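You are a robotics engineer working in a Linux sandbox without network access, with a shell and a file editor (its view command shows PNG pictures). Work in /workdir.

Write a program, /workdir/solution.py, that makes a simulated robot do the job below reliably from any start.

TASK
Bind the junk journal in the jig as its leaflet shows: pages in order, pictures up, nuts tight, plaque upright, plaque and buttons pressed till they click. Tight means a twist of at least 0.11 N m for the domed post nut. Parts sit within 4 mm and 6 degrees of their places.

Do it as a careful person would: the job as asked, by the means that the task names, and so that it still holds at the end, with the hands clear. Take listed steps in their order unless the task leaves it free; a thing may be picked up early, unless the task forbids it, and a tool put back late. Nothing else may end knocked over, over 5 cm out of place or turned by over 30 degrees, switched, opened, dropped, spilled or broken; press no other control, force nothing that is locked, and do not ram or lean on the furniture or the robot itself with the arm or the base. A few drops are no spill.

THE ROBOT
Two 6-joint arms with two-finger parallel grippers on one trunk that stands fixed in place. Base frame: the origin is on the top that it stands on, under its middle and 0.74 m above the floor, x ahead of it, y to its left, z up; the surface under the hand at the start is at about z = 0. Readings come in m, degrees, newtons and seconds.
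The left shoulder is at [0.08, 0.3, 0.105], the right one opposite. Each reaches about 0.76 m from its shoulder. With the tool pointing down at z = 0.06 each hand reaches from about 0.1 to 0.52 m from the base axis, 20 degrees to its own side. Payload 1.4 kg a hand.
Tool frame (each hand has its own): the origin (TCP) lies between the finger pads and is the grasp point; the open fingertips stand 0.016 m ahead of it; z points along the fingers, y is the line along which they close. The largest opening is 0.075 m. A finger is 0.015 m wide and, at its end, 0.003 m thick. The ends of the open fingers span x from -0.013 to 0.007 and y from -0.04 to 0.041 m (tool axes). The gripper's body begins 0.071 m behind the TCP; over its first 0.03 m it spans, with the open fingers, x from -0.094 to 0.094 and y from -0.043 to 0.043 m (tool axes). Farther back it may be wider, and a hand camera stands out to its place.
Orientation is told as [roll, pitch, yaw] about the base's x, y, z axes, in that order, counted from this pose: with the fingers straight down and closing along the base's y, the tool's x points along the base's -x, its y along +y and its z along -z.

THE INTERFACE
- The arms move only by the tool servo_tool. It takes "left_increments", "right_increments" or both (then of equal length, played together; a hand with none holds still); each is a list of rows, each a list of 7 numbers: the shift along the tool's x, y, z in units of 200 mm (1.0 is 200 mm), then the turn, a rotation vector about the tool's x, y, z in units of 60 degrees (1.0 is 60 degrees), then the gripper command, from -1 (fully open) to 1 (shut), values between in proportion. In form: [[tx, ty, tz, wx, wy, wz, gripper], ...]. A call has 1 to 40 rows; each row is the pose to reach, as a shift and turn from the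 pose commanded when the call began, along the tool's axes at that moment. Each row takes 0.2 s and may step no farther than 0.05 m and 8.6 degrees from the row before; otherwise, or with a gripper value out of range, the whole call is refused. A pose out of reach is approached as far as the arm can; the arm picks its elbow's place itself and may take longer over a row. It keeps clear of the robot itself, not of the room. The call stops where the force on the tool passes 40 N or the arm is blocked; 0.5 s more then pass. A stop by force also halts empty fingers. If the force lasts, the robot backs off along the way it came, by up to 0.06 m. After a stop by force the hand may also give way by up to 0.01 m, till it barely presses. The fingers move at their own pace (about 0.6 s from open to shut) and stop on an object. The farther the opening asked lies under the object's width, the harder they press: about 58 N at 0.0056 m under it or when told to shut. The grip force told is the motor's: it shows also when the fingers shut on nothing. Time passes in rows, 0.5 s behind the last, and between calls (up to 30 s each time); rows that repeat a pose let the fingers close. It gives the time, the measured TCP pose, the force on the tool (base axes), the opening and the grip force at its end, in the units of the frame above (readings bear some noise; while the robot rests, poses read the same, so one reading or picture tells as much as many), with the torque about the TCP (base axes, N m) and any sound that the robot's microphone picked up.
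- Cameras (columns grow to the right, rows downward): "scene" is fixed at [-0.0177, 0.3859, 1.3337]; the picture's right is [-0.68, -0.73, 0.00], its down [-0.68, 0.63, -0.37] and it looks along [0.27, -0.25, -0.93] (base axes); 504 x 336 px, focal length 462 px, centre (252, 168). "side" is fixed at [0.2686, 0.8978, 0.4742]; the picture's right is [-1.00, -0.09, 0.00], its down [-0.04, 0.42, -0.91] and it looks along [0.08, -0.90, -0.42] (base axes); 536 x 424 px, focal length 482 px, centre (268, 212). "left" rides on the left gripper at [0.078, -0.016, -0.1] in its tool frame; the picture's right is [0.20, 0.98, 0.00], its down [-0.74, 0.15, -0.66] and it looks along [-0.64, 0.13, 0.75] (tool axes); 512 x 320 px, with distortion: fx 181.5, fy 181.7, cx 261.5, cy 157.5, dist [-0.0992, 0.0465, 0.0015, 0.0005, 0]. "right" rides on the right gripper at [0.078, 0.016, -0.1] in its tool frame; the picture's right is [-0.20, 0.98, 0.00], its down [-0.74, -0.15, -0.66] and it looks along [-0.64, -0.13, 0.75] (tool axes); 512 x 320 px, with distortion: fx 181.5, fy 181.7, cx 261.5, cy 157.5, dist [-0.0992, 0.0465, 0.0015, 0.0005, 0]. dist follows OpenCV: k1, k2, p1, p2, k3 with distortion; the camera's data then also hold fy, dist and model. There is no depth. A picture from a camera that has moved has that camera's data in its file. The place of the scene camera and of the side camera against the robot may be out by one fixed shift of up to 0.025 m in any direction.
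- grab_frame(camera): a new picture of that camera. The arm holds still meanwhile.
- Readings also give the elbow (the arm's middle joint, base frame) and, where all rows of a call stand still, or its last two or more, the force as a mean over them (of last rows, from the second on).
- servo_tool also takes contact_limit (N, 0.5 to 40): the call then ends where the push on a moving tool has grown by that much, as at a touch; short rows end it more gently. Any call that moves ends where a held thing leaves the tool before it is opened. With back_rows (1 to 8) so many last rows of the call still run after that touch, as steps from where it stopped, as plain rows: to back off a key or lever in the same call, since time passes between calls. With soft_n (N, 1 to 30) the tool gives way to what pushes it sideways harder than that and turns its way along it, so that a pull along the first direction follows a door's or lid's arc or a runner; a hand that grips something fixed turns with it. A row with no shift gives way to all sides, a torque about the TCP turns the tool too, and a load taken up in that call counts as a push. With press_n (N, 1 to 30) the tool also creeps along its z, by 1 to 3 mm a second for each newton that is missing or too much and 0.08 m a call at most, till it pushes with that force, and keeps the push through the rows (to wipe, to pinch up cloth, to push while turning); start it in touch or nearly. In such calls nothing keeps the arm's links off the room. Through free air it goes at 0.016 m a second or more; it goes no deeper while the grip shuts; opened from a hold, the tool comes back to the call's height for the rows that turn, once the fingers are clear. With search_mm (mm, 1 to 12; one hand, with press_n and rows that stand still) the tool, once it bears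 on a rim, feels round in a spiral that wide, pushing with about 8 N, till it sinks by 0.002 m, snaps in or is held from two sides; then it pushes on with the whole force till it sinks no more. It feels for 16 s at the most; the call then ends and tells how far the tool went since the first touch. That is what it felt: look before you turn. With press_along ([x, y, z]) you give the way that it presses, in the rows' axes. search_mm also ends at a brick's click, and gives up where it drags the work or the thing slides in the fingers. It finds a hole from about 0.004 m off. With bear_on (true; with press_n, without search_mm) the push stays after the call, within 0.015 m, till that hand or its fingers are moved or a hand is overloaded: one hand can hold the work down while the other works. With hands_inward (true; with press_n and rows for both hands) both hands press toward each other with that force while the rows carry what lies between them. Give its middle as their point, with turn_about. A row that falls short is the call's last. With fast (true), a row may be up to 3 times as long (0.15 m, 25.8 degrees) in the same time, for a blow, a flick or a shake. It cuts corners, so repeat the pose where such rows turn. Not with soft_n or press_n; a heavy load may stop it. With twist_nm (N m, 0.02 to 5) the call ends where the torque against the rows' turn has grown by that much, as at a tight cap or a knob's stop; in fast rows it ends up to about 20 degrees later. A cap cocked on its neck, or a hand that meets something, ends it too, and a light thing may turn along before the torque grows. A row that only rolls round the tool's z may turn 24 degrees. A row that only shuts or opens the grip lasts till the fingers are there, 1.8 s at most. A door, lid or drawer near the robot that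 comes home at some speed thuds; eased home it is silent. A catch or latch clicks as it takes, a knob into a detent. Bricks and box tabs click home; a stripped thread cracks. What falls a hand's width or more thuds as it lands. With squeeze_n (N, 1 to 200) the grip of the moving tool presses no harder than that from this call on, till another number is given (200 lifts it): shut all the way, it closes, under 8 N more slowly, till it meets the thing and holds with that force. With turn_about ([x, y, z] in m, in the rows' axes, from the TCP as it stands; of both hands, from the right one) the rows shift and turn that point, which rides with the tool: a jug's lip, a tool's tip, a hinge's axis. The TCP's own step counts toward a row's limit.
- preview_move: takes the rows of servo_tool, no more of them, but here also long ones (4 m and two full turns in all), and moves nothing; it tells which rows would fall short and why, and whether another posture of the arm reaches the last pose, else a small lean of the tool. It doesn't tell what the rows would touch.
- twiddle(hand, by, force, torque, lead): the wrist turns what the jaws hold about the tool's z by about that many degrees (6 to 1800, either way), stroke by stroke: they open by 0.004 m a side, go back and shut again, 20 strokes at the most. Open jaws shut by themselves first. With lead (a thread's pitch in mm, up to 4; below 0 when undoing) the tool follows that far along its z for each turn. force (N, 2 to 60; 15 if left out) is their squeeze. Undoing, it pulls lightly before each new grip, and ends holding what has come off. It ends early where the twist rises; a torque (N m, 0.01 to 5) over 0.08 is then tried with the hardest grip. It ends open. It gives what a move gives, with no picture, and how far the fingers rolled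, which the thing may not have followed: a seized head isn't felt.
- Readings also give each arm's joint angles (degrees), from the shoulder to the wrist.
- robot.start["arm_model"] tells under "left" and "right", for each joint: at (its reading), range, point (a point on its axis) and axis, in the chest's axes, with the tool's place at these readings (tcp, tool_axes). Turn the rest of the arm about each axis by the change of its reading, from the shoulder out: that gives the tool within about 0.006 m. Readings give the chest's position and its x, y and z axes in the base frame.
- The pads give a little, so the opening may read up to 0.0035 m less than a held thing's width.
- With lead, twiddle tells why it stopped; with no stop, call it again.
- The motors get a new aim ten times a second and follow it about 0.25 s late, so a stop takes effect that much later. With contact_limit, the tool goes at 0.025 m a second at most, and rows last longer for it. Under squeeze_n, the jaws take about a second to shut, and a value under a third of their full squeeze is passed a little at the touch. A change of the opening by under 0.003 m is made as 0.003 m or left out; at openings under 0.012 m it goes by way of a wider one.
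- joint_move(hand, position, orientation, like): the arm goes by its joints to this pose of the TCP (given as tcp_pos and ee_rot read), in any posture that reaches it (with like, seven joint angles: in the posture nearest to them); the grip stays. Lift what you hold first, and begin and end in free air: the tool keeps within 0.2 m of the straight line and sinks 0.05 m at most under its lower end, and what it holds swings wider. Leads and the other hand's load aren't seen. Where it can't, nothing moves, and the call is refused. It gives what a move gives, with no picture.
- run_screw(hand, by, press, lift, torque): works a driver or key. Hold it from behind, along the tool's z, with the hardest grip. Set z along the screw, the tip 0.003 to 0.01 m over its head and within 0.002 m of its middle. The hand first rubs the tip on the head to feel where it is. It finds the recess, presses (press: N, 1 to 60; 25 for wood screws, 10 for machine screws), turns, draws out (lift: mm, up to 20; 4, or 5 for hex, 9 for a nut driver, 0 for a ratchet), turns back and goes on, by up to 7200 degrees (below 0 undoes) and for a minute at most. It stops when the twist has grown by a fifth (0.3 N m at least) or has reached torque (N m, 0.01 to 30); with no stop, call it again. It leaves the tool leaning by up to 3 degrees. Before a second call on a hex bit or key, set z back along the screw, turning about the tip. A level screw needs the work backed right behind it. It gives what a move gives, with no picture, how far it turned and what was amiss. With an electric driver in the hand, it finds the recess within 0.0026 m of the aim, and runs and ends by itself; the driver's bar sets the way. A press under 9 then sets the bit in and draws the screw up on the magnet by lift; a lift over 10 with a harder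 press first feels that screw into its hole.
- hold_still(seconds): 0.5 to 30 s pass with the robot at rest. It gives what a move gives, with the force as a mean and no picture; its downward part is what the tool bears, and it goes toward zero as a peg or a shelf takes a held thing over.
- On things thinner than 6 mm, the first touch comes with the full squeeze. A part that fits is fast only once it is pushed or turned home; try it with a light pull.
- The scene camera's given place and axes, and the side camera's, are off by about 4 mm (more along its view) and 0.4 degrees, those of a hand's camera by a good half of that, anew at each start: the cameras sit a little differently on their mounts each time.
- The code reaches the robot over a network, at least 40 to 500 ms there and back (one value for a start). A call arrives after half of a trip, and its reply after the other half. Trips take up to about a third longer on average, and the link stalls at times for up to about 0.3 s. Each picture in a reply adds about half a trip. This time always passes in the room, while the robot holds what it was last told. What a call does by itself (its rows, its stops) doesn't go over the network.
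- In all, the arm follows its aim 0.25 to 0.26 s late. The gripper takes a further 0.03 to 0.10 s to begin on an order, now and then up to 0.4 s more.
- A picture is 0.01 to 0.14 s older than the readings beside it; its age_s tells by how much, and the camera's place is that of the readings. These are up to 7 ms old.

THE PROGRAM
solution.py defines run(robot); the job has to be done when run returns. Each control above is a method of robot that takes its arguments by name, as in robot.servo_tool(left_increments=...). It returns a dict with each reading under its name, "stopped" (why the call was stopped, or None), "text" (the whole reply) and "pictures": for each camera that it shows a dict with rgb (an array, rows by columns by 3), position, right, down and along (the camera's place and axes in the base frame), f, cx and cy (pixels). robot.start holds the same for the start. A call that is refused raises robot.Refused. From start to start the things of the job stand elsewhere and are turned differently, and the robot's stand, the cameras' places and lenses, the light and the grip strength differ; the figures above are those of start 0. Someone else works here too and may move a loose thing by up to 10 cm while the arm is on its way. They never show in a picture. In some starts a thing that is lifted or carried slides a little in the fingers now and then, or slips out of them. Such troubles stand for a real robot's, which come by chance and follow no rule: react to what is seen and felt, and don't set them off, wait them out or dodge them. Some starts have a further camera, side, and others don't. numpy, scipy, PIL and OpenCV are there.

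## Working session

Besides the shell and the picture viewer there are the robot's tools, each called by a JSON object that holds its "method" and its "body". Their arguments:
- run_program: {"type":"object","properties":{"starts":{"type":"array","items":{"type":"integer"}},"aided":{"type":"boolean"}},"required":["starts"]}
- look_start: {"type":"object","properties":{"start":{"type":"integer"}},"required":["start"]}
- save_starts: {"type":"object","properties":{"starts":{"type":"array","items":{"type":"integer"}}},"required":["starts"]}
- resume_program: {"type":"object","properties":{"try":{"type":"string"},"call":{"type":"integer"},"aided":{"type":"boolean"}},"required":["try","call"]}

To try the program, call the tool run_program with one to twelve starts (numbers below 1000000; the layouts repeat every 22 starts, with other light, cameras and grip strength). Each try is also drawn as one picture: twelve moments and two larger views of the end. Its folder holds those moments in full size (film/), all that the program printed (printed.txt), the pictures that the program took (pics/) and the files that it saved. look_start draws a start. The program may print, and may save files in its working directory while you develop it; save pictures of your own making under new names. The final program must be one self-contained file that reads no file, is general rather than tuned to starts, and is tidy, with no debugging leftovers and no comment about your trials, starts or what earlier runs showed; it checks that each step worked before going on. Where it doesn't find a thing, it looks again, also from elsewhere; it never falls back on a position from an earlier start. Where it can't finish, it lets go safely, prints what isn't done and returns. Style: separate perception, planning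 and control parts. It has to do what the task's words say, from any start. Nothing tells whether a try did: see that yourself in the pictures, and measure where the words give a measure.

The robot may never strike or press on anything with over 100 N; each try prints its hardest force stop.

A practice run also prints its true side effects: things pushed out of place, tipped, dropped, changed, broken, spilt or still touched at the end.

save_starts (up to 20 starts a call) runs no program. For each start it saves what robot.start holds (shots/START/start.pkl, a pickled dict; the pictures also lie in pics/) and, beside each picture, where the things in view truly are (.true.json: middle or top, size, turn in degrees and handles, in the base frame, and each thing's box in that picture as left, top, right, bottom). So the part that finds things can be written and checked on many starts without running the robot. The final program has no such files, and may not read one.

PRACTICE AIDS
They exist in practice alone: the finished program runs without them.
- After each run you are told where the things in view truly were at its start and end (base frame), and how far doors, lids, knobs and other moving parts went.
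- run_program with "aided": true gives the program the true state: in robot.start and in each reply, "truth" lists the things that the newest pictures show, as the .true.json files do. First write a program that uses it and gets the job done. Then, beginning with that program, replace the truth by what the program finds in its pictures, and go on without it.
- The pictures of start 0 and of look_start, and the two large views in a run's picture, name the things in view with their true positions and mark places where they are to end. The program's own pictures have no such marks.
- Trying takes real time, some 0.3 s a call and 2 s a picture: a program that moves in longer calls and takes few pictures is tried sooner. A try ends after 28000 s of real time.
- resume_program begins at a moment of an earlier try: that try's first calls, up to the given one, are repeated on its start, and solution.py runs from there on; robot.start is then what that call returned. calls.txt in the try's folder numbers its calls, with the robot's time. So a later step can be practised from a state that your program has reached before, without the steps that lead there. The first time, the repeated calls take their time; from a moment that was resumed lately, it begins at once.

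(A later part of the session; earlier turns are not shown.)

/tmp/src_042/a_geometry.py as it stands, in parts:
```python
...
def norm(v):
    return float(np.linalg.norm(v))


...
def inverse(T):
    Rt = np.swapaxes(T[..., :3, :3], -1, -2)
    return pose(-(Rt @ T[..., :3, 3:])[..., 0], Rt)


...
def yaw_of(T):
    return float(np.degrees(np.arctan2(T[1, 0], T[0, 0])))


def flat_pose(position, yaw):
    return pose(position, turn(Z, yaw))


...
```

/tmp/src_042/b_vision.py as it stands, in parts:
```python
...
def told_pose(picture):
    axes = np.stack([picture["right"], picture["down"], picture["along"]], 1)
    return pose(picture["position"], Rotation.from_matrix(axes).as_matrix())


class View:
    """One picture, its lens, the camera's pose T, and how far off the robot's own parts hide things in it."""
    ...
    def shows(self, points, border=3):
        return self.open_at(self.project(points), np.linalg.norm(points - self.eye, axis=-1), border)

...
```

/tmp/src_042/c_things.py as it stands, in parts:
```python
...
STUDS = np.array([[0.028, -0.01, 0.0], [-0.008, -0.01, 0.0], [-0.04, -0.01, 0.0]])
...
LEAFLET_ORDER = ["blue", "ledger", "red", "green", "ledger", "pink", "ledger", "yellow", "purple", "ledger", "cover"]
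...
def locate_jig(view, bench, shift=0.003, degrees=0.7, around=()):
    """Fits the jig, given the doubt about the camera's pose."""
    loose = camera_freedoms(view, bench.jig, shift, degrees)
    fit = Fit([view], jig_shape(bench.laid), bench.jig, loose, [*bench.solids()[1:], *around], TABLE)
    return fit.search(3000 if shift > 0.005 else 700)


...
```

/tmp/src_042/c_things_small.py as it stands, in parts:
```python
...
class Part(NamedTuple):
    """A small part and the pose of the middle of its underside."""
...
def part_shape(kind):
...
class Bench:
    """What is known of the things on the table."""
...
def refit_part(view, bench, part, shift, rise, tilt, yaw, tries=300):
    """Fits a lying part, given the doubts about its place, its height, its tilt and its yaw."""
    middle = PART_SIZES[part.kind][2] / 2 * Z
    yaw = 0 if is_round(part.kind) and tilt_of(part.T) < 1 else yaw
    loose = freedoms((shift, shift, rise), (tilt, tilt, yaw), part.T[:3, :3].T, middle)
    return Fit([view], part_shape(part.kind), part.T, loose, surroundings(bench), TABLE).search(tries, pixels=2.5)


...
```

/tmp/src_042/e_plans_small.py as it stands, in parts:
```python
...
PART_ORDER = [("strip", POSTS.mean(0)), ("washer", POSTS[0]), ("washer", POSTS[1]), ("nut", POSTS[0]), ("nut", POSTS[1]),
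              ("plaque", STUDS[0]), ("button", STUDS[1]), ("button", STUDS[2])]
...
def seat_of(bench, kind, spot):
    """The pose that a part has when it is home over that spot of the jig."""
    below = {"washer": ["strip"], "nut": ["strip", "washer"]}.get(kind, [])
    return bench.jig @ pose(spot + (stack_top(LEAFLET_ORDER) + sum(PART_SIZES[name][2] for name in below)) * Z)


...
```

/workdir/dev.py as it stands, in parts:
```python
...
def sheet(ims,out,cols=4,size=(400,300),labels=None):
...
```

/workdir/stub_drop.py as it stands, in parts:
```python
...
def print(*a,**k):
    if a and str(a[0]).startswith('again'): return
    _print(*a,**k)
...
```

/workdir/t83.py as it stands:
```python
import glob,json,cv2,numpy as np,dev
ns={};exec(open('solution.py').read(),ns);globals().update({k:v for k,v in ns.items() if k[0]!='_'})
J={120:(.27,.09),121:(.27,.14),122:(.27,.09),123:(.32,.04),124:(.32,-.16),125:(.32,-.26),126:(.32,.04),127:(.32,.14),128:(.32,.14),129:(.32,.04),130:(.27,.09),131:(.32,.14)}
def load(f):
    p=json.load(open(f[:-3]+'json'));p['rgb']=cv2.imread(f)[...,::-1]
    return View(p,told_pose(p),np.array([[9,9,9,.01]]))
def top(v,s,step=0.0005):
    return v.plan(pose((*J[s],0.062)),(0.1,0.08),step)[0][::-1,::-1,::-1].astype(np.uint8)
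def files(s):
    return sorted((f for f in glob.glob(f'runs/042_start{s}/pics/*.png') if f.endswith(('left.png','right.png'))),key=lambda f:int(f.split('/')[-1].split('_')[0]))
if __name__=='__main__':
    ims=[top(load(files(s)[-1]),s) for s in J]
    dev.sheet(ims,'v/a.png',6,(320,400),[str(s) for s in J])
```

View /workdir/v/b.png

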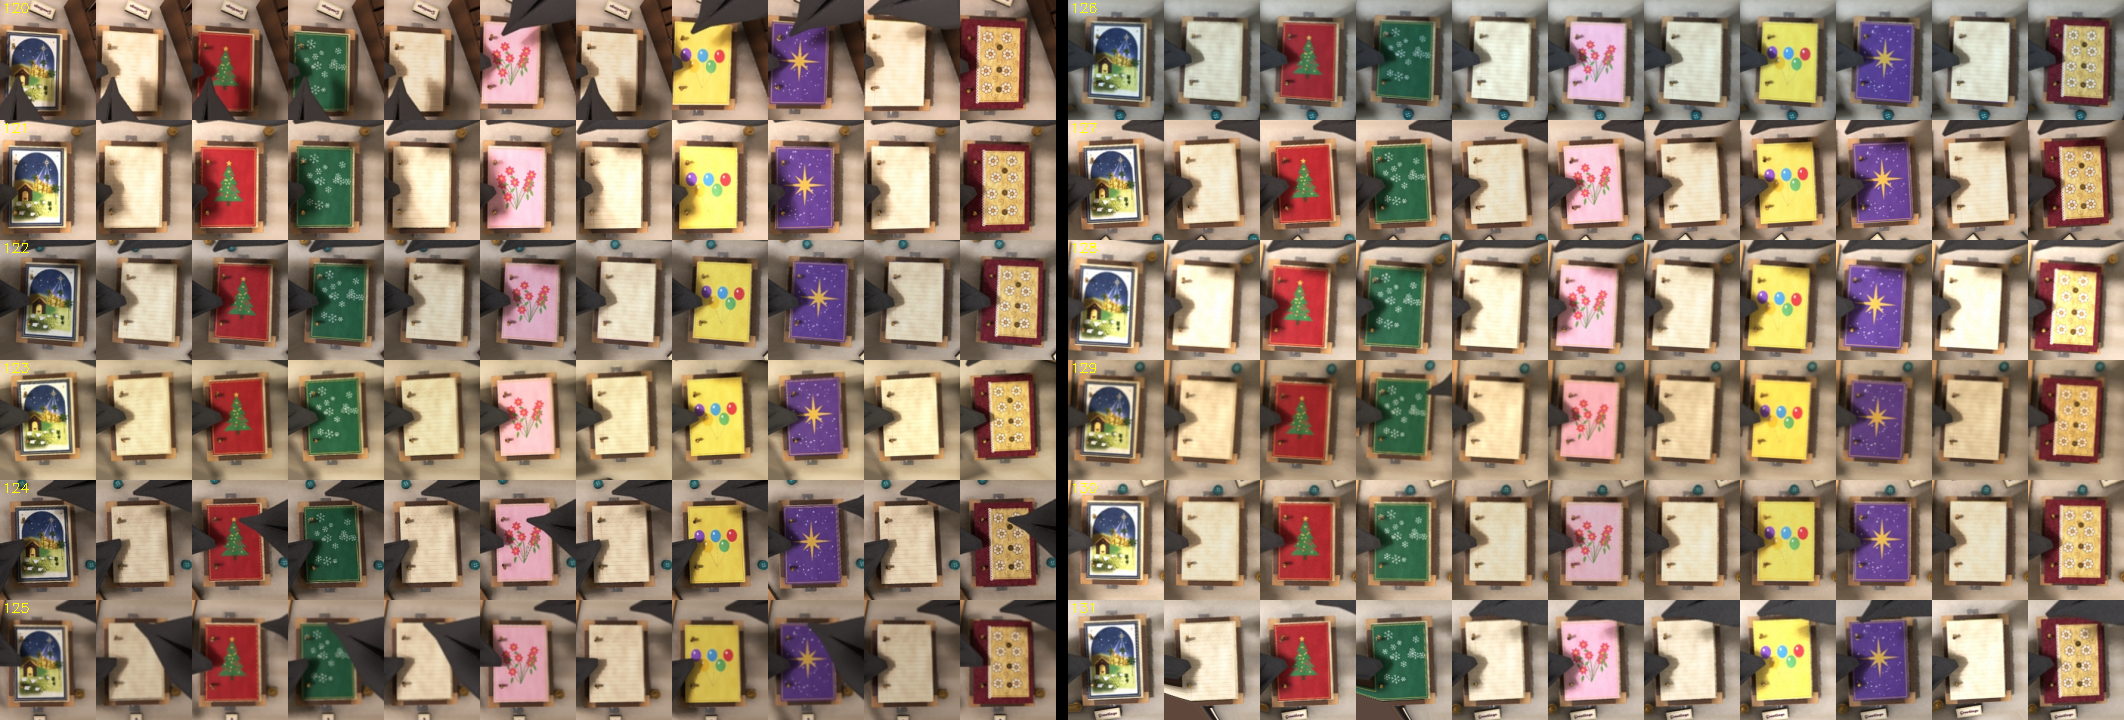

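View /workdir/v/c.png

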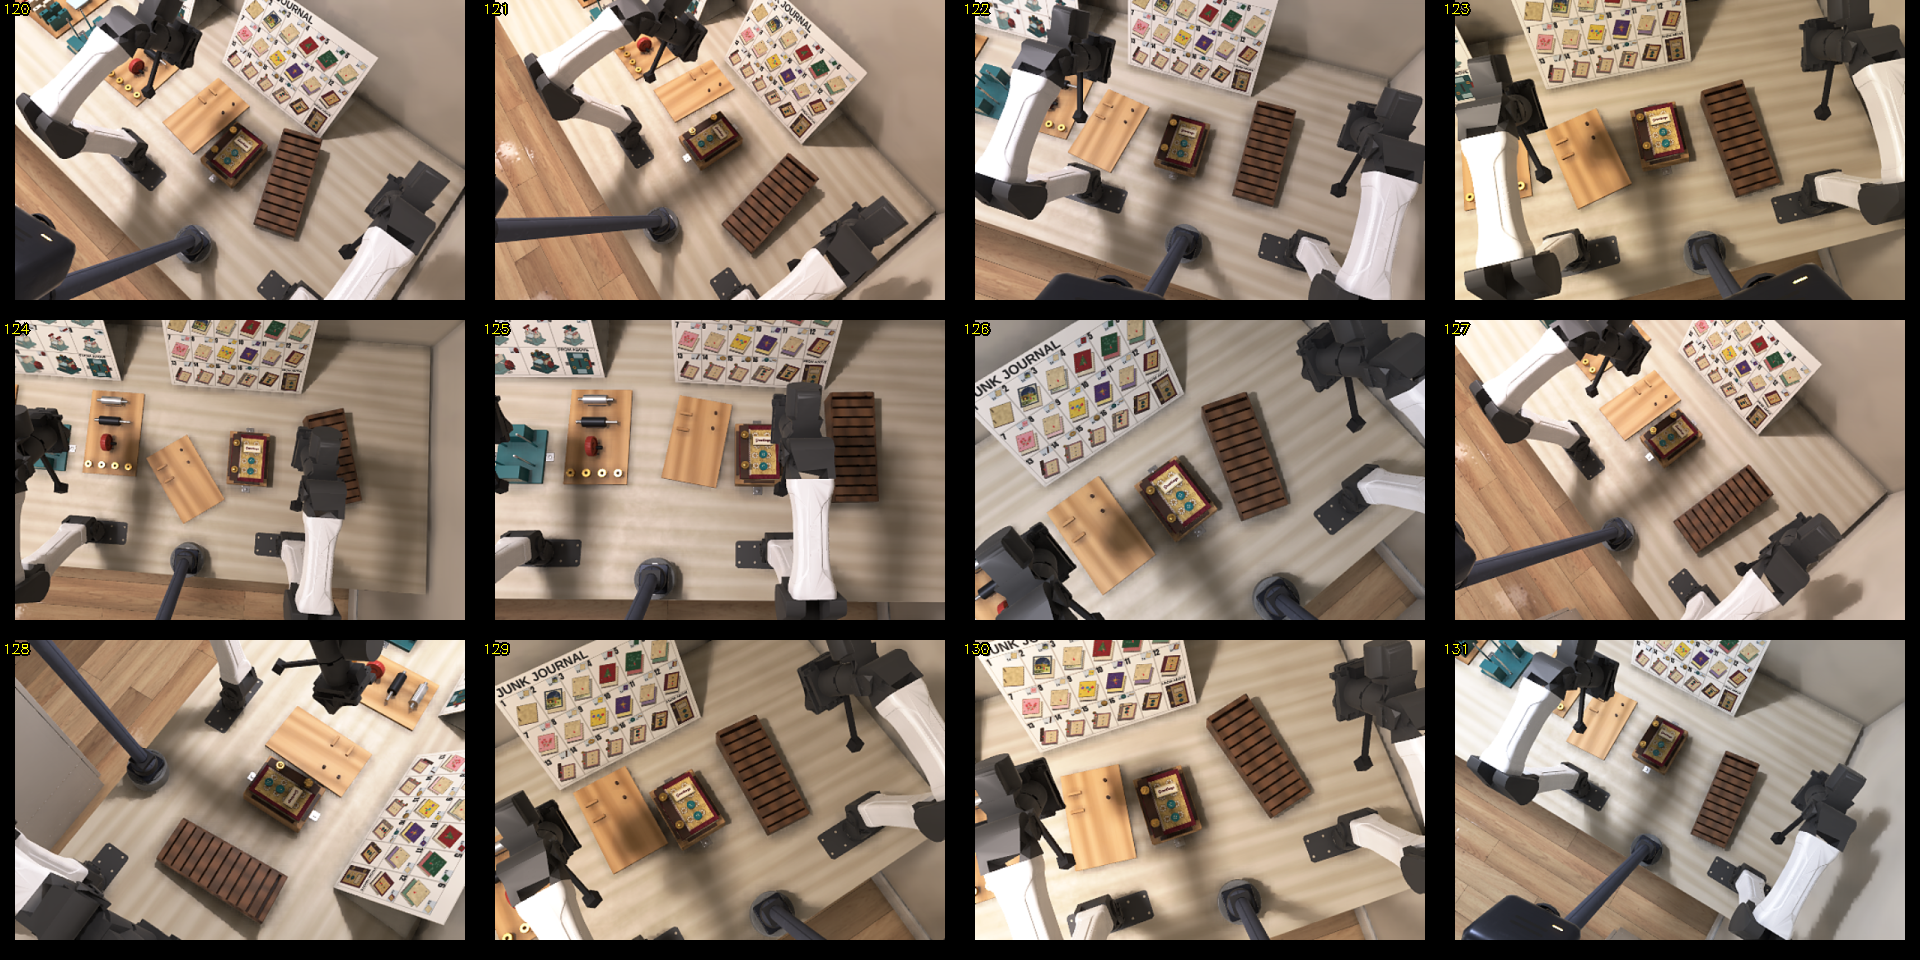

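```bash
cd /workdir && cat > t85.py <<'E'
from t83 import *
import time
def view(f):
    p=json.load(open(f[:-3]+'json'));p['rgb']=cv2.imread(f)[...,::-1]
    return View(p,told_pose(p),np.array([[9,9,9,.01]]))
for s in J:
    b=Bench(flat_pose((*J[s],0),0));b.laid=list(LEAFLET_ORDER);b.tray=flat_pose((2,2,0),0)
    b.mounted=[Part(k,seat_of(b,k,p)) for k,p in PART_ORDER[:5]]
    seat=seat_of(b,'plaque',STUDS[0]);res=[]
    for f in files(s)[-14:]:
        v=view(f);c=v.eye
        if norm(c[:2]-J[s])>0.14 or not v.shows(seat[None,:3,3],25).all(): continue
        j=locate_jig(v,b,0.012,3,around=[(seat,part_shape('plaque'))])
        if j.match<0.22: continue
        v.T=b.jig@inverse(j.T)@v.T
        fit=refit_part(v,b,Part('plaque',seat),0.002,0.0005,0,6,600)
        if fit.match>0.25: res.append((round(fit.match,2),round(yaw_of(fit.T),1),round(norm((fit.T-seat)[:2,3])*1e3,1)))
    print(s,'(match, deg, mm):',[tuple(map(float,r)) for r in sorted(res)[::-1][:3]],flush=True)
E
timeout 550 python t85.py
cat > t86.py <<'E'
from t83 import *
ims=[];lab=[]
for s,a,b in ((127,-28,-12),(130,-28,-12)):
    for f in files(s)[a:b]:
        ims.append(cv2.imread(f));lab.append(f'{s} '+f.split('/')[-1][:-4])
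dev.sheet(ims,'v/a.png',6,(330,206),lab)
E
python t86.py
```

```text
120 (match, deg, mm): [(0.34, -1.7, 0.8), (0.33, -0.6, 1.2), (0.33, -0.8, 1.3)]
121 (match, deg, mm): [(0.5, -0.1, 0.3), (0.39, 0.4, 0.5), (0.38, -0.1, 0.3)]
122 (match, deg, mm): [(0.33, -0.1, 0.4), (0.31, 0.2, 0.3), (0.3, 0.0, 0.6)]
123 (match, deg, mm): [(0.35, -0.0, 0.5), (0.29, 0.5, 0.6), (0.27, 0.8, 0.5)]
124 (match, deg, mm): [(0.42, 0.4, 0.5), (0.37, 0.4, 2.2), (0.31, 0.4, 0.8)]
125 (match, deg, mm): [(0.39, 0.3, 0.2), (0.33, -0.2, 0.6)]
126 (match, deg, mm): [(0.4, 1.2, 0.8), (0.34, 1.2, 0.1), (0.34, 0.9, 0.3)]
127 (match, deg, mm): [(0.37, 0.5, 0.5), (0.3, 0.3, 0.1), (0.29, 0.3, 0.3)]
128 (match, deg, mm): [(0.37, 0.0, 0.6), (0.35, -0.5, 0.6), (0.31, -0.2, 0.4)]
129 (match, deg, mm): [(0.39, -0.2, 0.2), (0.31, -1.0, 1.2), (0.27, -0.5, 0.5)]
130 (match, deg, mm): [(0.38, 1.2, 0.4), (0.36, -0.7, 0.6), (0.34, 0.1, 0.0)]
131 (match, deg, mm): [(0.39, 0.7, 0.6), (0.34, 1.3, 1.3), (0.3, 0.6, 0.1)]
```

View /workdir/v/a.png

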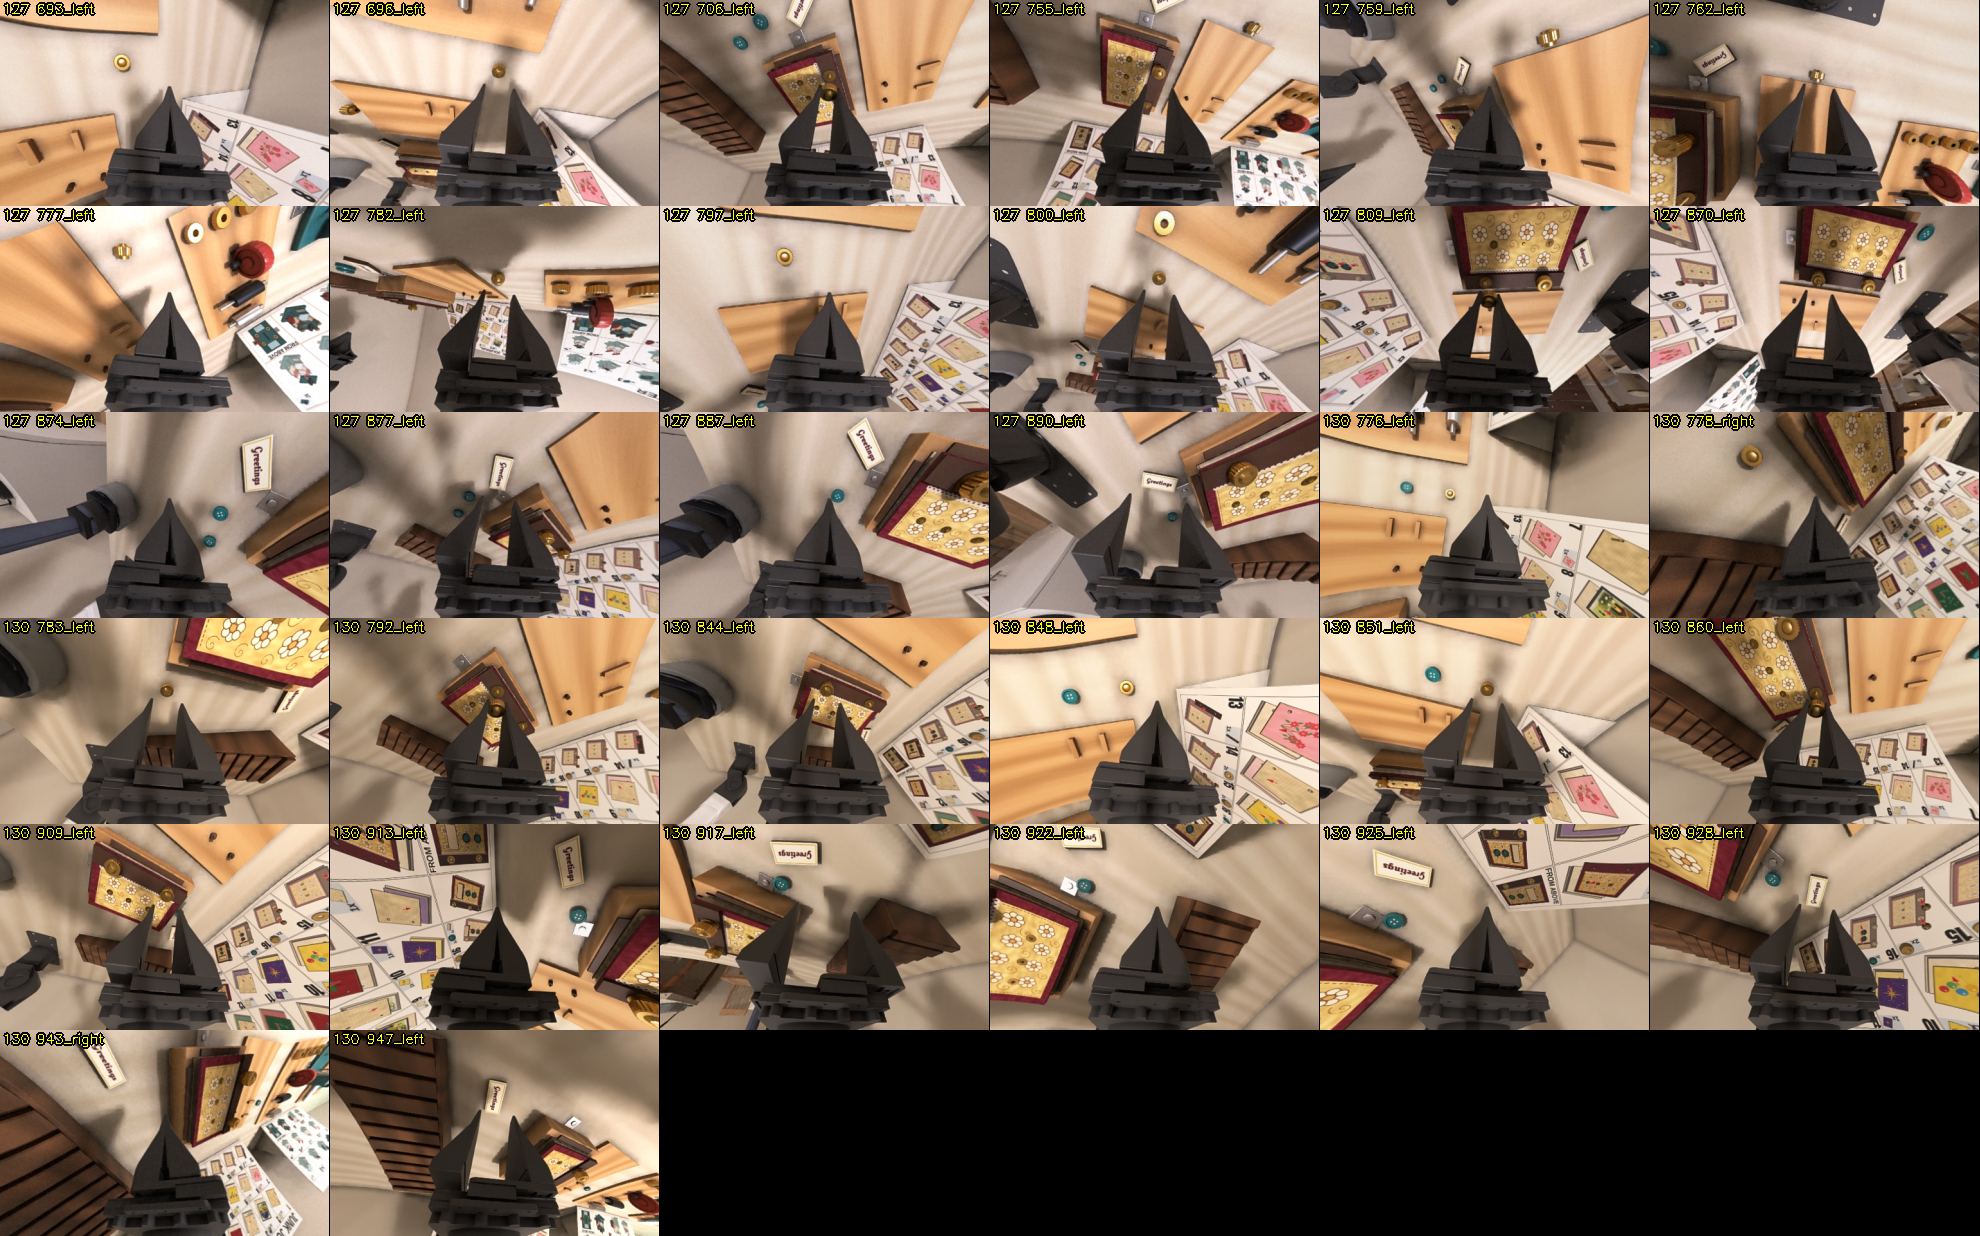

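```bash
cd /workdir; cmp solution.py /tmp/solution_042.py && echo unchanged; grep -n -i -E "open\(|pickle|json|import os|trial|debug|earlier run|\bstarts?\b [0-9]|truth|TODO" solution.py; grep -n "print(" solution.py
```

```text
unchanged
550:        """How well measured changes of tone (points, trials, 3) suit the expected ones: 0 to about 1."""
564:        """Likeness at pixel positions (points, trials, 2); hidden ones count as middling."""
646:            trials = seeds[np.arange(tries) % len(seeds)]
647:            trials[len(seeds):] += rng.normal(size=(tries - len(seeds), len(self.x))) @ spread.T
648:            score = sum(e.scores((uv[..., None] + J @ (trials - self.x).T).transpose(0, 2, 1).astype(np.float32),
650:                        for (uv, J), e in zip(linear, self.edges)) / len(slopes) - 0.003 * (trials ** 2).sum(1)
652:            for x in trials[order]:
2106:            print("again, because", trouble)
2452:                print(f"the {arm.hand} arm stays where it is:", trouble)
3080:        print("The journal is bound.")
3082:        print(f"Not done: {', '.join(to_do)}; {trouble}.")
```

{"method": "run_program", "body": {"starts": [132,133,134,135,136,137,138,139,140,141]}}

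```text
start 132: the program ran to its end; ended at 1979 s after 820 calls; force stops 0; side effects: none; picture: runs/043_start132/film.png
truly, at the start (base frame, m): blue card page middle [0.396, -0.116, 0.098], turned -90.0 degrees; ledger page middle [0.243, -0.117, 0.074], turned -90.0 degrees; red card page middle [0.472, -0.116, 0.11], turned -90.0 degrees; green card page middle [0.345, -0.116, 0.09], turned -90.0 degrees; ledger page middle [0.268, -0.117, 0.078], turned -90.0 degrees; pink card page middle [0.447, -0.116, 0.106], turned -90.0 degrees; ledger page middle [0.294, -0.117, 0.082], turned -90.0 degrees; yellow card page middle [0.37, -0.116, 0.094], turned -90.0 degrees; purple card page middle [0.421, -0.116, 0.102], turned -90.0 degrees; ledger page middle [0.319, -0.117, 0.086], turned -90.0 degrees; front cover middle [0.496, -0.115, 0.117], turned -90.0 degrees; spine strip middle [0.41, 0.375, 0.018], turned -90.0 degrees; brass washer middle [0.45, 0.295, 0.018], turned 90.0 degrees; brass washer middle [0.405, 0.295, 0.018], turned 90.0 degrees; domed post nut middle [0.438, 0.44, 0.009], turned 126.0 degrees; snap button middle [0.284, 0.063, 0.004], turned -160.0 degrees
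truly, at the end (base frame, m): blue card page middle [0.319, 0.143, 0.044], turned -91.0 degrees; ledger page middle [0.319, 0.143, 0.045], turned -91.0 degrees; red card page middle [0.319, 0.143, 0.046], turned -91.0 degrees; green card page middle [0.319, 0.143, 0.047], turned -91.0 degrees; ledger page middle [0.319, 0.143, 0.048], turned -91.0 degrees; pink card page middle [0.319, 0.143, 0.049], turned -91.0 degrees; ledger page middle [0.319, 0.143, 0.05], turned -91.0 degrees; yellow card page middle [0.319, 0.142, 0.051], turned -91.0 degrees; purple card page middle [0.319, 0.143, 0.052], turned -91.0 degrees; ledger page middle [0.319, 0.143, 0.053], turned -91.0 degrees; front cover middle [0.319, 0.141, 0.057], turned -91.0 degrees; spine strip middle [0.32, 0.179, 0.06], turned -91.0 degrees; brass washer middle [0.28, 0.178, 0.063], turned 146.0 degrees; brass washer middle [0.36, 0.178, 0.063], turned -153.0 degrees; domed post nut middle [0.36, 0.178, 0.072], turned -81.0 degrees; snap button middle [0.279, 0.131, 0.062], turned -101.0 degrees
The journal is bound.

start 133: the program ran to its end; ended at 3360 s after 1121 calls; force stops 0; side effects: none; picture: runs/043_start133/film.png
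truly, at the start (base frame, m): blue card page middle [0.373, -0.212, 0.098], turned -83.0 degrees; ledger page middle [0.222, -0.233, 0.074], turned -83.0 degrees; red card page middle [0.449, -0.203, 0.11], turned -83.0 degrees; green card page middle [0.323, -0.218, 0.09], turned -83.0 degrees; ledger page middle [0.247, -0.228, 0.078], turned -83.0 degrees; pink card page middle [0.424, -0.206, 0.106], turned -83.0 degrees; ledger page middle [0.267, -0.225, 0.082], turned -83.0 degrees; yellow card page middle [0.348, -0.214, 0.094], turned -83.0 degrees; purple card page middle [0.399, -0.209, 0.102], turned -83.0 degrees; ledger page middle [0.298, -0.224, 0.086], turned -83.0 degrees; front cover middle [0.467, -0.198, 0.117], turned -82.0 degrees; spine strip middle [0.31, 0.275, 0.018], turned -90.0 degrees; brass washer middle [0.35, 0.195, 0.018], turned 90.0 degrees; brass washer middle [0.305, 0.195, 0.018], turned 90.0 degrees; domed post nut middle [0.389, 0.128, 0.009], turned 15.0 degrees; snap button middle [0.091, 0.093, 0.004], turned -178.0 degrees
truly, at the end (base frame, m): blue card page middle [0.221, 0.042, 0.044], turned -90.0 degrees; ledger page middle [0.22, 0.042, 0.045], turned -90.0 degrees; red card page middle [0.22, 0.042, 0.046], turned -90.0 degrees; green card page middle [0.22, 0.042, 0.047], turned -90.0 degrees; ledger page middle [0.221, 0.043, 0.048], turned -90.0 degrees; pink card page middle [0.22, 0.043, 0.049], turned -90.0 degrees; ledger page middle [0.22, 0.043, 0.05], turned -90.0 degrees; yellow card page middle [0.221, 0.043, 0.051], turned -90.0 degrees; purple card page middle [0.221, 0.043, 0.052], turned -90.0 degrees; ledger page middle [0.22, 0.042, 0.053], turned -90.0 degrees; front cover middle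 [0.22, 0.04, 0.057], turned -90.0 degrees; spine strip middle [0.22, 0.078, 0.06], turned -90.0 degrees; brass washer middle [0.18, 0.078, 0.063], turned 31.0 degrees; brass washer middle [0.26, 0.078, 0.063], turned 131.0 degrees; domed post nut middle [0.181, 0.078, 0.072], turned 41.0 degrees; snap button middle [0.18, 0.03, 0.062], turned -163.0 degrees
again, because the washer doesn't go on
again, because the washer doesn't go on
The journal is bound.

start 134: the program ran to its end; ended at 2334 s after 910 calls; force stops 0; side effects: none; picture: runs/043_start134/film.png
truly, at the start (base frame, m): blue card page middle [0.349, -0.134, 0.098], turned -92.0 degrees; ledger page middle [0.196, -0.129, 0.074], turned -92.0 degrees; red card page middle [0.426, -0.137, 0.11], turned -92.0 degrees; green card page middle [0.298, -0.132, 0.09], turned -92.0 degrees; ledger page middle [0.222, -0.129, 0.078], turned -92.0 degrees; pink card page middle [0.4, -0.136, 0.106], turned -92.0 degrees; ledger page middle [0.247, -0.13, 0.082], turned -92.0 degrees; yellow card page middle [0.324, -0.133, 0.094], turned -92.0 degrees; purple card page middle [0.375, -0.135, 0.102], turned -92.0 degrees; ledger page middle [0.273, -0.131, 0.086], turned -92.0 degrees; front cover middle [0.45, -0.138, 0.117], turned -92.0 degrees; spine strip middle [0.406, 0.37, 0.018], turned -90.0 degrees; brass washer middle [0.446, 0.29, 0.018], turned 90.0 degrees; brass washer middle [0.401, 0.29, 0.018], turned 90.0 degrees; domed post nut middle [0.275, 0.413, 0.01], turned 178.0 degrees; snap button middle [0.469, 0.105, 0.004], turned 117.0 degrees
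truly, at the end (base frame, m): blue card page middle [0.319, 0.142, 0.044], turned -90.0 degrees; ledger page middle [0.319, 0.142, 0.045], turned -90.0 degrees; red card page middle [0.319, 0.142, 0.046], turned -90.0 degrees; green card page middle [0.319, 0.142, 0.047], turned -90.0 degrees; ledger page middle [0.319, 0.142, 0.048], turned -90.0 degrees; pink card page middle [0.319, 0.142, 0.049], turned -90.0 degrees; ledger page middle [0.319, 0.142, 0.05], turned -90.0 degrees; yellow card page middle [0.319, 0.142, 0.051], turned -90.0 degrees; purple card page middle [0.319, 0.142, 0.052], turned -90.0 degrees; ledger page middle [0.319, 0.142, 0.053], turned -90.0 degrees; front cover middle [0.32, 0.139, 0.057], turned -90.0 degrees; spine strip middle [0.32, 0.177, 0.06], turned -90.0 degrees; brass washer middle [0.28, 0.178, 0.063], turned -39.0 degrees; brass washer middle [0.36, 0.178, 0.063], turned 165.0 degrees; domed post nut middle [0.36, 0.178, 0.072], turned -27.0 degrees; snap button middle [0.28, 0.129, 0.062], turned 103.0 degrees
again, because the place is out of the left arm's reach
The journal is bound.

start 135: the program ran to its end; ended at 2451 s after 979 calls; force stops 0; side effects: none; picture: runs/043_start135/film.png
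truly, at the start (base frame, m): blue card page middle [0.344, -0.137, 0.098], turned -72.0 degrees; ledger page middle [0.198, -0.184, 0.074], turned -72.0 degrees; red card page middle [0.417, -0.114, 0.11], turned -72.0 degrees; green card page middle [0.296, -0.153, 0.09], turned -72.0 degrees; ledger page middle [0.223, -0.176, 0.078], turned -72.0 degrees; pink card page middle [0.393, -0.122, 0.106], turned -72.0 degrees; ledger page middle [0.247, -0.168, 0.082], turned -72.0 degrees; yellow card page middle [0.32, -0.145, 0.094], turned -72.0 degrees; purple card page middle [0.369, -0.13, 0.102], turned -72.0 degrees; ledger page middle [0.271, -0.161, 0.086], turned -72.0 degrees; front cover middle [0.44, -0.107, 0.117], turned -72.0 degrees; spine strip middle [0.409, 0.343, 0.018], turned -99.0 degrees; brass washer middle [0.436, 0.258, 0.018], turned 81.0 degrees; brass washer middle [0.392, 0.265, 0.018], turned 81.0 degrees; domed post nut middle [0.459, 0.072, 0.009], turned 170.0 degrees; snap button middle [0.162, 0.076, 0.004], turned -50.0 degrees
truly, at the end (base frame, m): blue card page middle [0.321, 0.142, 0.044], turned -89.0 degrees; ledger page middle [0.321, 0.142, 0.045], turned -89.0 degrees; red card page middle [0.321, 0.142, 0.046], turned -89.0 degrees; green card page middle [0.321, 0.142, 0.047], turned -89.0 degrees; ledger page middle [0.321, 0.142, 0.048], turned -89.0 degrees; pink card page middle [0.321, 0.142, 0.049], turned -89.0 degrees; ledger page middle [0.321, 0.142, 0.05], turned -89.0 degrees; yellow card page middle [0.321, 0.142, 0.051], turned -89.0 degrees; purple card page middle [0.321, 0.142, 0.052], turned -89.0 degrees; ledger page middle [0.321, 0.142, 0.053], turned -89.0 degrees; front cover middle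 [0.321, 0.14, 0.057], turned -89.0 degrees; spine strip middle [0.321, 0.178, 0.06], turned -89.0 degrees; brass washer middle [0.281, 0.178, 0.063], turned 141.0 degrees; brass washer middle [0.361, 0.178, 0.063], turned 141.0 degrees; domed post nut middle [0.36, 0.178, 0.072], turned 83.0 degrees; snap button middle [0.314, 0.13, 0.062], turned 10.0 degrees
The journal is bound.

start 136: the program ran to its end; ended at 2090 s after 832 calls; force stops 0; side effects: none; picture: runs/043_start136/film.png
truly, at the start (base frame, m): blue card page middle [0.355, -0.171, 0.098], turned -114.0 degrees; ledger page middle [0.215, -0.108, 0.074], turned -114.0 degrees; red card page middle [0.425, -0.202, 0.11], turned -114.0 degrees; green card page middle [0.308, -0.15, 0.09], turned -114.0 degrees; ledger page middle [0.239, -0.118, 0.078], turned -114.0 degrees; pink card page middle [0.401, -0.192, 0.106], turned -114.0 degrees; ledger page middle [0.262, -0.129, 0.082], turned -114.0 degrees; yellow card page middle [0.332, -0.16, 0.094], turned -114.0 degrees; purple card page middle [0.378, -0.181, 0.102], turned -114.0 degrees; ledger page middle [0.285, -0.139, 0.086], turned -114.0 degrees; front cover middle [0.447, -0.213, 0.117], turned -114.0 degrees; spine strip middle [0.36, 0.325, 0.018], turned -90.0 degrees; brass washer middle [0.4, 0.245, 0.018], turned 90.0 degrees; brass washer middle [0.355, 0.245, 0.018], turned 90.0 degrees; domed post nut middle [0.366, 0.186, 0.009], turned 64.0 degrees; snap button middle [0.328, 0.199, 0.009], turned -10.0 degrees
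truly, at the end (base frame, m): blue card page middle [0.27, 0.092, 0.044], turned -89.0 degrees; ledger page middle [0.27, 0.092, 0.045], turned -89.0 degrees; red card page middle [0.27, 0.092, 0.046], turned -89.0 degrees; green card page middle [0.27, 0.092, 0.047], turned -89.0 degrees; ledger page middle [0.27, 0.092, 0.048], turned -89.0 degrees; pink card page middle [0.27, 0.091, 0.049], turned -90.0 degrees; ledger page middle [0.269, 0.091, 0.05], turned -90.0 degrees; yellow card page middle [0.27, 0.091, 0.051], turned -90.0 degrees; purple card page middle [0.27, 0.092, 0.052], turned -90.0 degrees; ledger page middle [0.27, 0.092, 0.053], turned -89.0 degrees; front cover middle [0.27, 0.09, 0.057], turned -89.0 degrees; spine strip middle [0.27, 0.128, 0.06], turned -89.0 degrees; brass washer middle [0.23, 0.127, 0.063], turned 135.0 degrees; brass washer middle [0.31, 0.127, 0.063], turned 150.0 degrees; domed post nut middle [0.31, 0.127, 0.072], turned 38.0 degrees; snap button middle [0.262, 0.08, 0.062], turned -117.0 degrees
The journal is bound.

start 137: the program ran to its end; ended at 2348 s after 915 calls; force stops 0; side effects: none; picture: runs/043_start137/film.png
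truly, at the start (base frame, m): blue card page middle [0.321, -0.106, 0.098], turned -70.0 degrees; ledger page middle [0.178, -0.159, 0.074], turned -70.0 degrees; red card page middle [0.393, -0.08, 0.11], turned -70.0 degrees; green card page middle [0.274, -0.124, 0.09], turned -70.0 degrees; ledger page middle [0.202, -0.15, 0.078], turned -70.0 degrees; pink card page middle [0.369, -0.089, 0.106], turned -70.0 degrees; ledger page middle [0.226, -0.142, 0.082], turned -70.0 degrees; yellow card page middle [0.297, -0.115, 0.094], turned -70.0 degrees; purple card page middle [0.345, -0.097, 0.102], turned -70.0 degrees; ledger page middle [0.25, -0.133, 0.086], turned -70.0 degrees; front cover middle [0.416, -0.071, 0.117], turned -70.0 degrees; spine strip middle [0.364, 0.358, 0.018], turned -98.0 degrees; brass washer middle [0.393, 0.273, 0.018], turned 82.0 degrees; brass washer middle [0.349, 0.279, 0.018], turned 82.0 degrees; domed post nut middle [0.357, 0.24, 0.017], turned 151.0 degrees; snap button middle [0.351, 0.038, 0.004], turned 168.0 degrees
truly, at the end (base frame, m): blue card page middle [0.32, 0.143, 0.044], turned -90.0 degrees; ledger page middle [0.32, 0.143, 0.045], turned -90.0 degrees; red card page middle [0.32, 0.143, 0.046], turned -90.0 degrees; green card page middle [0.32, 0.143, 0.047], turned -90.0 degrees; ledger page middle [0.32, 0.143, 0.048], turned -90.0 degrees; pink card page middle [0.32, 0.143, 0.049], turned -90.0 degrees; ledger page middle [0.32, 0.142, 0.05], turned -90.0 degrees; yellow card page middle [0.32, 0.143, 0.051], turned -90.0 degrees; purple card page middle [0.32, 0.143, 0.052], turned -90.0 degrees; ledger page middle [0.32, 0.143, 0.053], turned -90.0 degrees; front cover middle [0.321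, 0.141, 0.057], turned -90.0 degrees; spine strip middle [0.32, 0.179, 0.06], turned -90.0 degrees; brass washer middle [0.28, 0.178, 0.063], turned 140.0 degrees; brass washer middle [0.36, 0.178, 0.063], turned 140.0 degrees; domed post nut middle [0.28, 0.179, 0.072], turned 128.0 degrees; snap button middle [0.313, 0.131, 0.062], turned 138.0 degrees
The journal is bound.

start 138: the program ran to its end; ended at 2284 s after 847 calls; force stops 0; side effects: none; picture: runs/043_start138/film.png
truly, at the start (base frame, m): blue card page middle [0.283, -0.532, 0.098], turned -68.0 degrees; ledger page middle [0.141, -0.589, 0.074], turned -68.0 degrees; red card page middle [0.354, -0.503, 0.11], turned -68.0 degrees; green card page middle [0.236, -0.551, 0.09], turned -68.0 degrees; ledger page middle [0.165, -0.579, 0.078], turned -68.0 degrees; pink card page middle [0.33, -0.512, 0.106], turned -68.0 degrees; ledger page middle [0.188, -0.57, 0.082], turned -68.0 degrees; yellow card page middle [0.259, -0.541, 0.094], turned -68.0 degrees; purple card page middle [0.307, -0.522, 0.102], turned -68.0 degrees; ledger page middle [0.212, -0.56, 0.086], turned -68.0 degrees; front cover middle [0.377, -0.494, 0.117], turned -68.0 degrees; spine strip middle [0.42, -0.019, 0.018], turned -91.0 degrees; brass washer middle [0.459, -0.1, 0.018], turned 89.0 degrees; brass washer middle [0.414, -0.099, 0.018], turned 89.0 degrees; domed post nut middle [0.332, -0.171, 0.009], turned -166.0 degrees; snap button middle [0.263, -0.406, 0.004], turned -62.0 degrees
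truly, at the end (base frame, m): blue card page middle [0.32, -0.258, 0.044], turned -90.0 degrees; ledger page middle [0.32, -0.258, 0.045], turned -90.0 degrees; red card page middle [0.321, -0.258, 0.046], turned -90.0 degrees; green card page middle [0.321, -0.258, 0.047], turned -90.0 degrees; ledger page middle [0.319, -0.258, 0.048], turned -90.0 degrees; pink card page middle [0.32, -0.258, 0.049], turned -90.0 degrees; ledger page middle [0.32, -0.258, 0.05], turned -90.0 degrees; yellow card page middle [0.32, -0.258, 0.051], turned -90.0 degrees; purple card page middle [0.319, -0.258, 0.052], turned -90.0 degrees; ledger page middle [0.32, -0.258, 0.053], turned -90.0 degrees; front cover middle [0.319, -0.26, 0.057], turned -90.0 degrees; spine strip middle [0.32, -0.222, 0.06], turned -90.0 degrees; brass washer middle [0.28, -0.222, 0.063], turned 127.0 degrees; brass washer middle [0.36, -0.222, 0.063], turned 171.0 degrees; domed post nut middle [0.28, -0.222, 0.072], turned 154.0 degrees; snap button middle [0.28, -0.27, 0.062], turned -62.0 degrees
The journal is bound.

start 139: the program ran to its end; ended at 1634 s after 693 calls; force stops 0; side effects: none; picture: runs/043_start139/film.png
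truly, at the start (base frame, m): blue card page middle [0.343, -0.487, 0.098], turned -80.0 degrees; ledger page middle [0.192, -0.514, 0.074], turned -80.0 degrees; red card page middle [0.419, -0.474, 0.11], turned -80.0 degrees; green card page middle [0.293, -0.496, 0.09], turned -80.0 degrees; ledger page middle [0.218, -0.509, 0.078], turned -80.0 degrees; pink card page middle [0.393, -0.478, 0.106], turned -80.0 degrees; ledger page middle [0.243, -0.505, 0.082], turned -80.0 degrees; yellow card page middle [0.318, -0.492, 0.094], turned -80.0 degrees; purple card page middle [0.368, -0.483, 0.102], turned -80.0 degrees; ledger page middle [0.268, -0.5, 0.086], turned -80.0 degrees; front cover middle [0.443, -0.47, 0.117], turned -80.0 degrees; spine strip middle [0.397, -0.051, 0.018], turned -96.0 degrees; brass washer middle [0.429, -0.135, 0.018], turned 84.0 degrees; brass washer middle [0.384, -0.13, 0.018], turned 84.0 degrees; domed post nut middle [0.464, -0.345, 0.009], turned -11.0 degrees; snap button middle [0.177, -0.286, 0.004], turned -16.0 degrees
truly, at the end (base frame, m): blue card page middle [0.32, -0.257, 0.044], turned -90.0 degrees; ledger page middle [0.321, -0.257, 0.045], turned -90.0 degrees; red card page middle [0.321, -0.257, 0.046], turned -90.0 degrees; green card page middle [0.321, -0.257, 0.047], turned -90.0 degrees; ledger page middle [0.321, -0.257, 0.048], turned -90.0 degrees; pink card page middle [0.32, -0.257, 0.049], turned -90.0 degrees; ledger page middle [0.32, -0.257, 0.05], turned -90.0 degrees; yellow card page middle [0.321, -0.257, 0.051], turned -90.0 degrees; purple card page middle [0.32, -0.257, 0.052], turned -90.0 degrees; ledger page middle [0.32, -0.257, 0.053], turned -90.0 degrees; front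 cover middle [0.32, -0.259, 0.057], turned -90.0 degrees; spine strip middle [0.32, -0.222, 0.06], turned -90.0 degrees; brass washer middle [0.36, -0.036, 0.009], turned -176.0 degrees; brass washer middle [0.381, -0.13, 0.018], turned 84.0 degrees; domed post nut middle [0.464, -0.345, 0.009], turned -11.0 degrees; snap button middle [0.177, -0.286, 0.004], turned -16.0 degrees
again, because the washer doesn't go on
again, because there is no place to set the washer down
again, because there is no place to set the washer down
Not done: washer, washer, nut, nut, plaque, button, button; there is no place to set the washer down.

start 140: the program ran to its end; ended at 2208 s after 919 calls; force stops 0; side effects: none; picture: runs/043_start140/film.png
truly, at the start (base frame, m): blue card page middle [0.357, -0.084, 0.098], turned -69.0 degrees; ledger page middle [0.214, -0.138, 0.074], turned -69.0 degrees; red card page middle [0.428, -0.057, 0.11], turned -69.0 degrees; green card page middle [0.309, -0.102, 0.09], turned -69.0 degrees; ledger page middle [0.237, -0.129, 0.078], turned -69.0 degrees; pink card page middle [0.404, -0.066, 0.106], turned -69.0 degrees; ledger page middle [0.261, -0.12, 0.082], turned -69.0 degrees; yellow card page middle [0.333, -0.093, 0.094], turned -69.0 degrees; purple card page middle [0.381, -0.075, 0.102], turned -69.0 degrees; ledger page middle [0.285, -0.111, 0.086], turned -69.0 degrees; front cover middle [0.451, -0.049, 0.117], turned -69.0 degrees; spine strip middle [0.41, 0.375, 0.018], turned -90.0 degrees; brass washer middle [0.45, 0.295, 0.018], turned 90.0 degrees; brass washer middle [0.405, 0.295, 0.018], turned 90.0 degrees; domed post nut middle [0.511, 0.317, 0.009], turned -113.0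 degrees; snap button middle [0.224, 0.317, 0.004], turned 53.0 degrees
truly, at the end (base frame, m): blue card page middle [0.319, 0.143, 0.044], turned -90.0 degrees; ledger page middle [0.319, 0.143, 0.045], turned -90.0 degrees; red card page middle [0.319, 0.143, 0.046], turned -91.0 degrees; green card page middle [0.319, 0.143, 0.047], turned -91.0 degrees; ledger page middle [0.319, 0.143, 0.048], turned -90.0 degrees; pink card page middle [0.32, 0.143, 0.049], turned -90.0 degrees; ledger page middle [0.319, 0.142, 0.05], turned -90.0 degrees; yellow card page middle [0.319, 0.143, 0.051], turned -91.0 degrees; purple card page middle [0.319, 0.143, 0.052], turned -91.0 degrees; ledger page middle [0.319, 0.143, 0.053], turned -91.0 degrees; front cover middle [0.319, 0.141, 0.057], turned -91.0 degrees; spine strip middle [0.319, 0.178, 0.06], turned -91.0 degrees; brass washer middle [0.28, 0.178, 0.063], turned -6.0 degrees; brass washer middle [0.36, 0.178, 0.063], turned 165.0 degrees; domed post nut middle [0.28, 0.178, 0.072], turned -64.0 degrees; snap button middle [0.311, 0.131, 0.062], turned 114.0 degrees
The journal is bound.

start 141: the program ran to its end; ended at 1862 s after 795 calls; force stops 0; side effects: none; picture: runs/043_start141/film.png
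truly, at the start (base frame, m): blue card page middle [0.365, -0.1, 0.098], turned -109.0 degrees; ledger page middle [0.22, -0.05, 0.074], turned -109.0 degrees; red card page middle [0.437, -0.125, 0.11], turned -109.0 degrees; green card page middle [0.317, -0.084, 0.09], turned -109.0 degrees; ledger page middle [0.244, -0.059, 0.078], turned -109.0 degrees; pink card page middle [0.413, -0.117, 0.106], turned -109.0 degrees; ledger page middle [0.269, -0.067, 0.082], turned -109.0 degrees; yellow card page middle [0.341, -0.092, 0.094], turned -109.0 degrees; purple card page middle [0.389, -0.108, 0.102], turned -109.0 degrees; ledger page middle [0.293, -0.075, 0.086], turned -109.0 degrees; front cover middle [0.46, -0.133, 0.117], turned -109.0 degrees; spine strip middle [0.41, 0.375, 0.018], turned -90.0 degrees; brass washer middle [0.45, 0.295, 0.018], turned 90.0 degrees; brass washer middle [0.405, 0.295, 0.018], turned 90.0 degrees; domed post nut middle [0.148, 0.162, 0.009], turned -121.0 degrees; snap button middle [0.168, 0.116, 0.004], turned -74.0 degrees
truly, at the end (base frame, m): blue card page middle [0.319, 0.142, 0.044], turned -90.0 degrees; ledger page middle [0.32, 0.142, 0.045], turned -90.0 degrees; red card page middle [0.319, 0.142, 0.046], turned -90.0 degrees; green card page middle [0.319, 0.142, 0.047], turned -90.0 degrees; ledger page middle [0.319, 0.141, 0.048], turned -90.0 degrees; pink card page middle [0.32, 0.142, 0.049], turned -90.0 degrees; ledger page middle [0.319, 0.142, 0.05], turned -90.0 degrees; yellow card page middle [0.32, 0.141, 0.051], turned -90.0 degrees; purple card page middle [0.32, 0.141, 0.052], turned -90.0 degrees; ledger page middle [0.32, 0.141, 0.053], turned -89.0 degrees; front cover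 middle [0.319, 0.14, 0.057], turned -90.0 degrees; spine strip middle [0.319, 0.178, 0.06], turned -90.0 degrees; brass washer middle [0.279, 0.178, 0.063], turned 148.0 degrees; brass washer middle [0.36, 0.177, 0.063], turned 163.0 degrees; domed post nut middle [0.36, 0.177, 0.072], turned -40.0 degrees; snap button middle [0.311, 0.13, 0.062], turned -14.0 degrees
again, because the right arm was stopped: stopped in row 11 (right hand): the arm was blocked; the commanded pose is now the measured one
The journal is bound.
```

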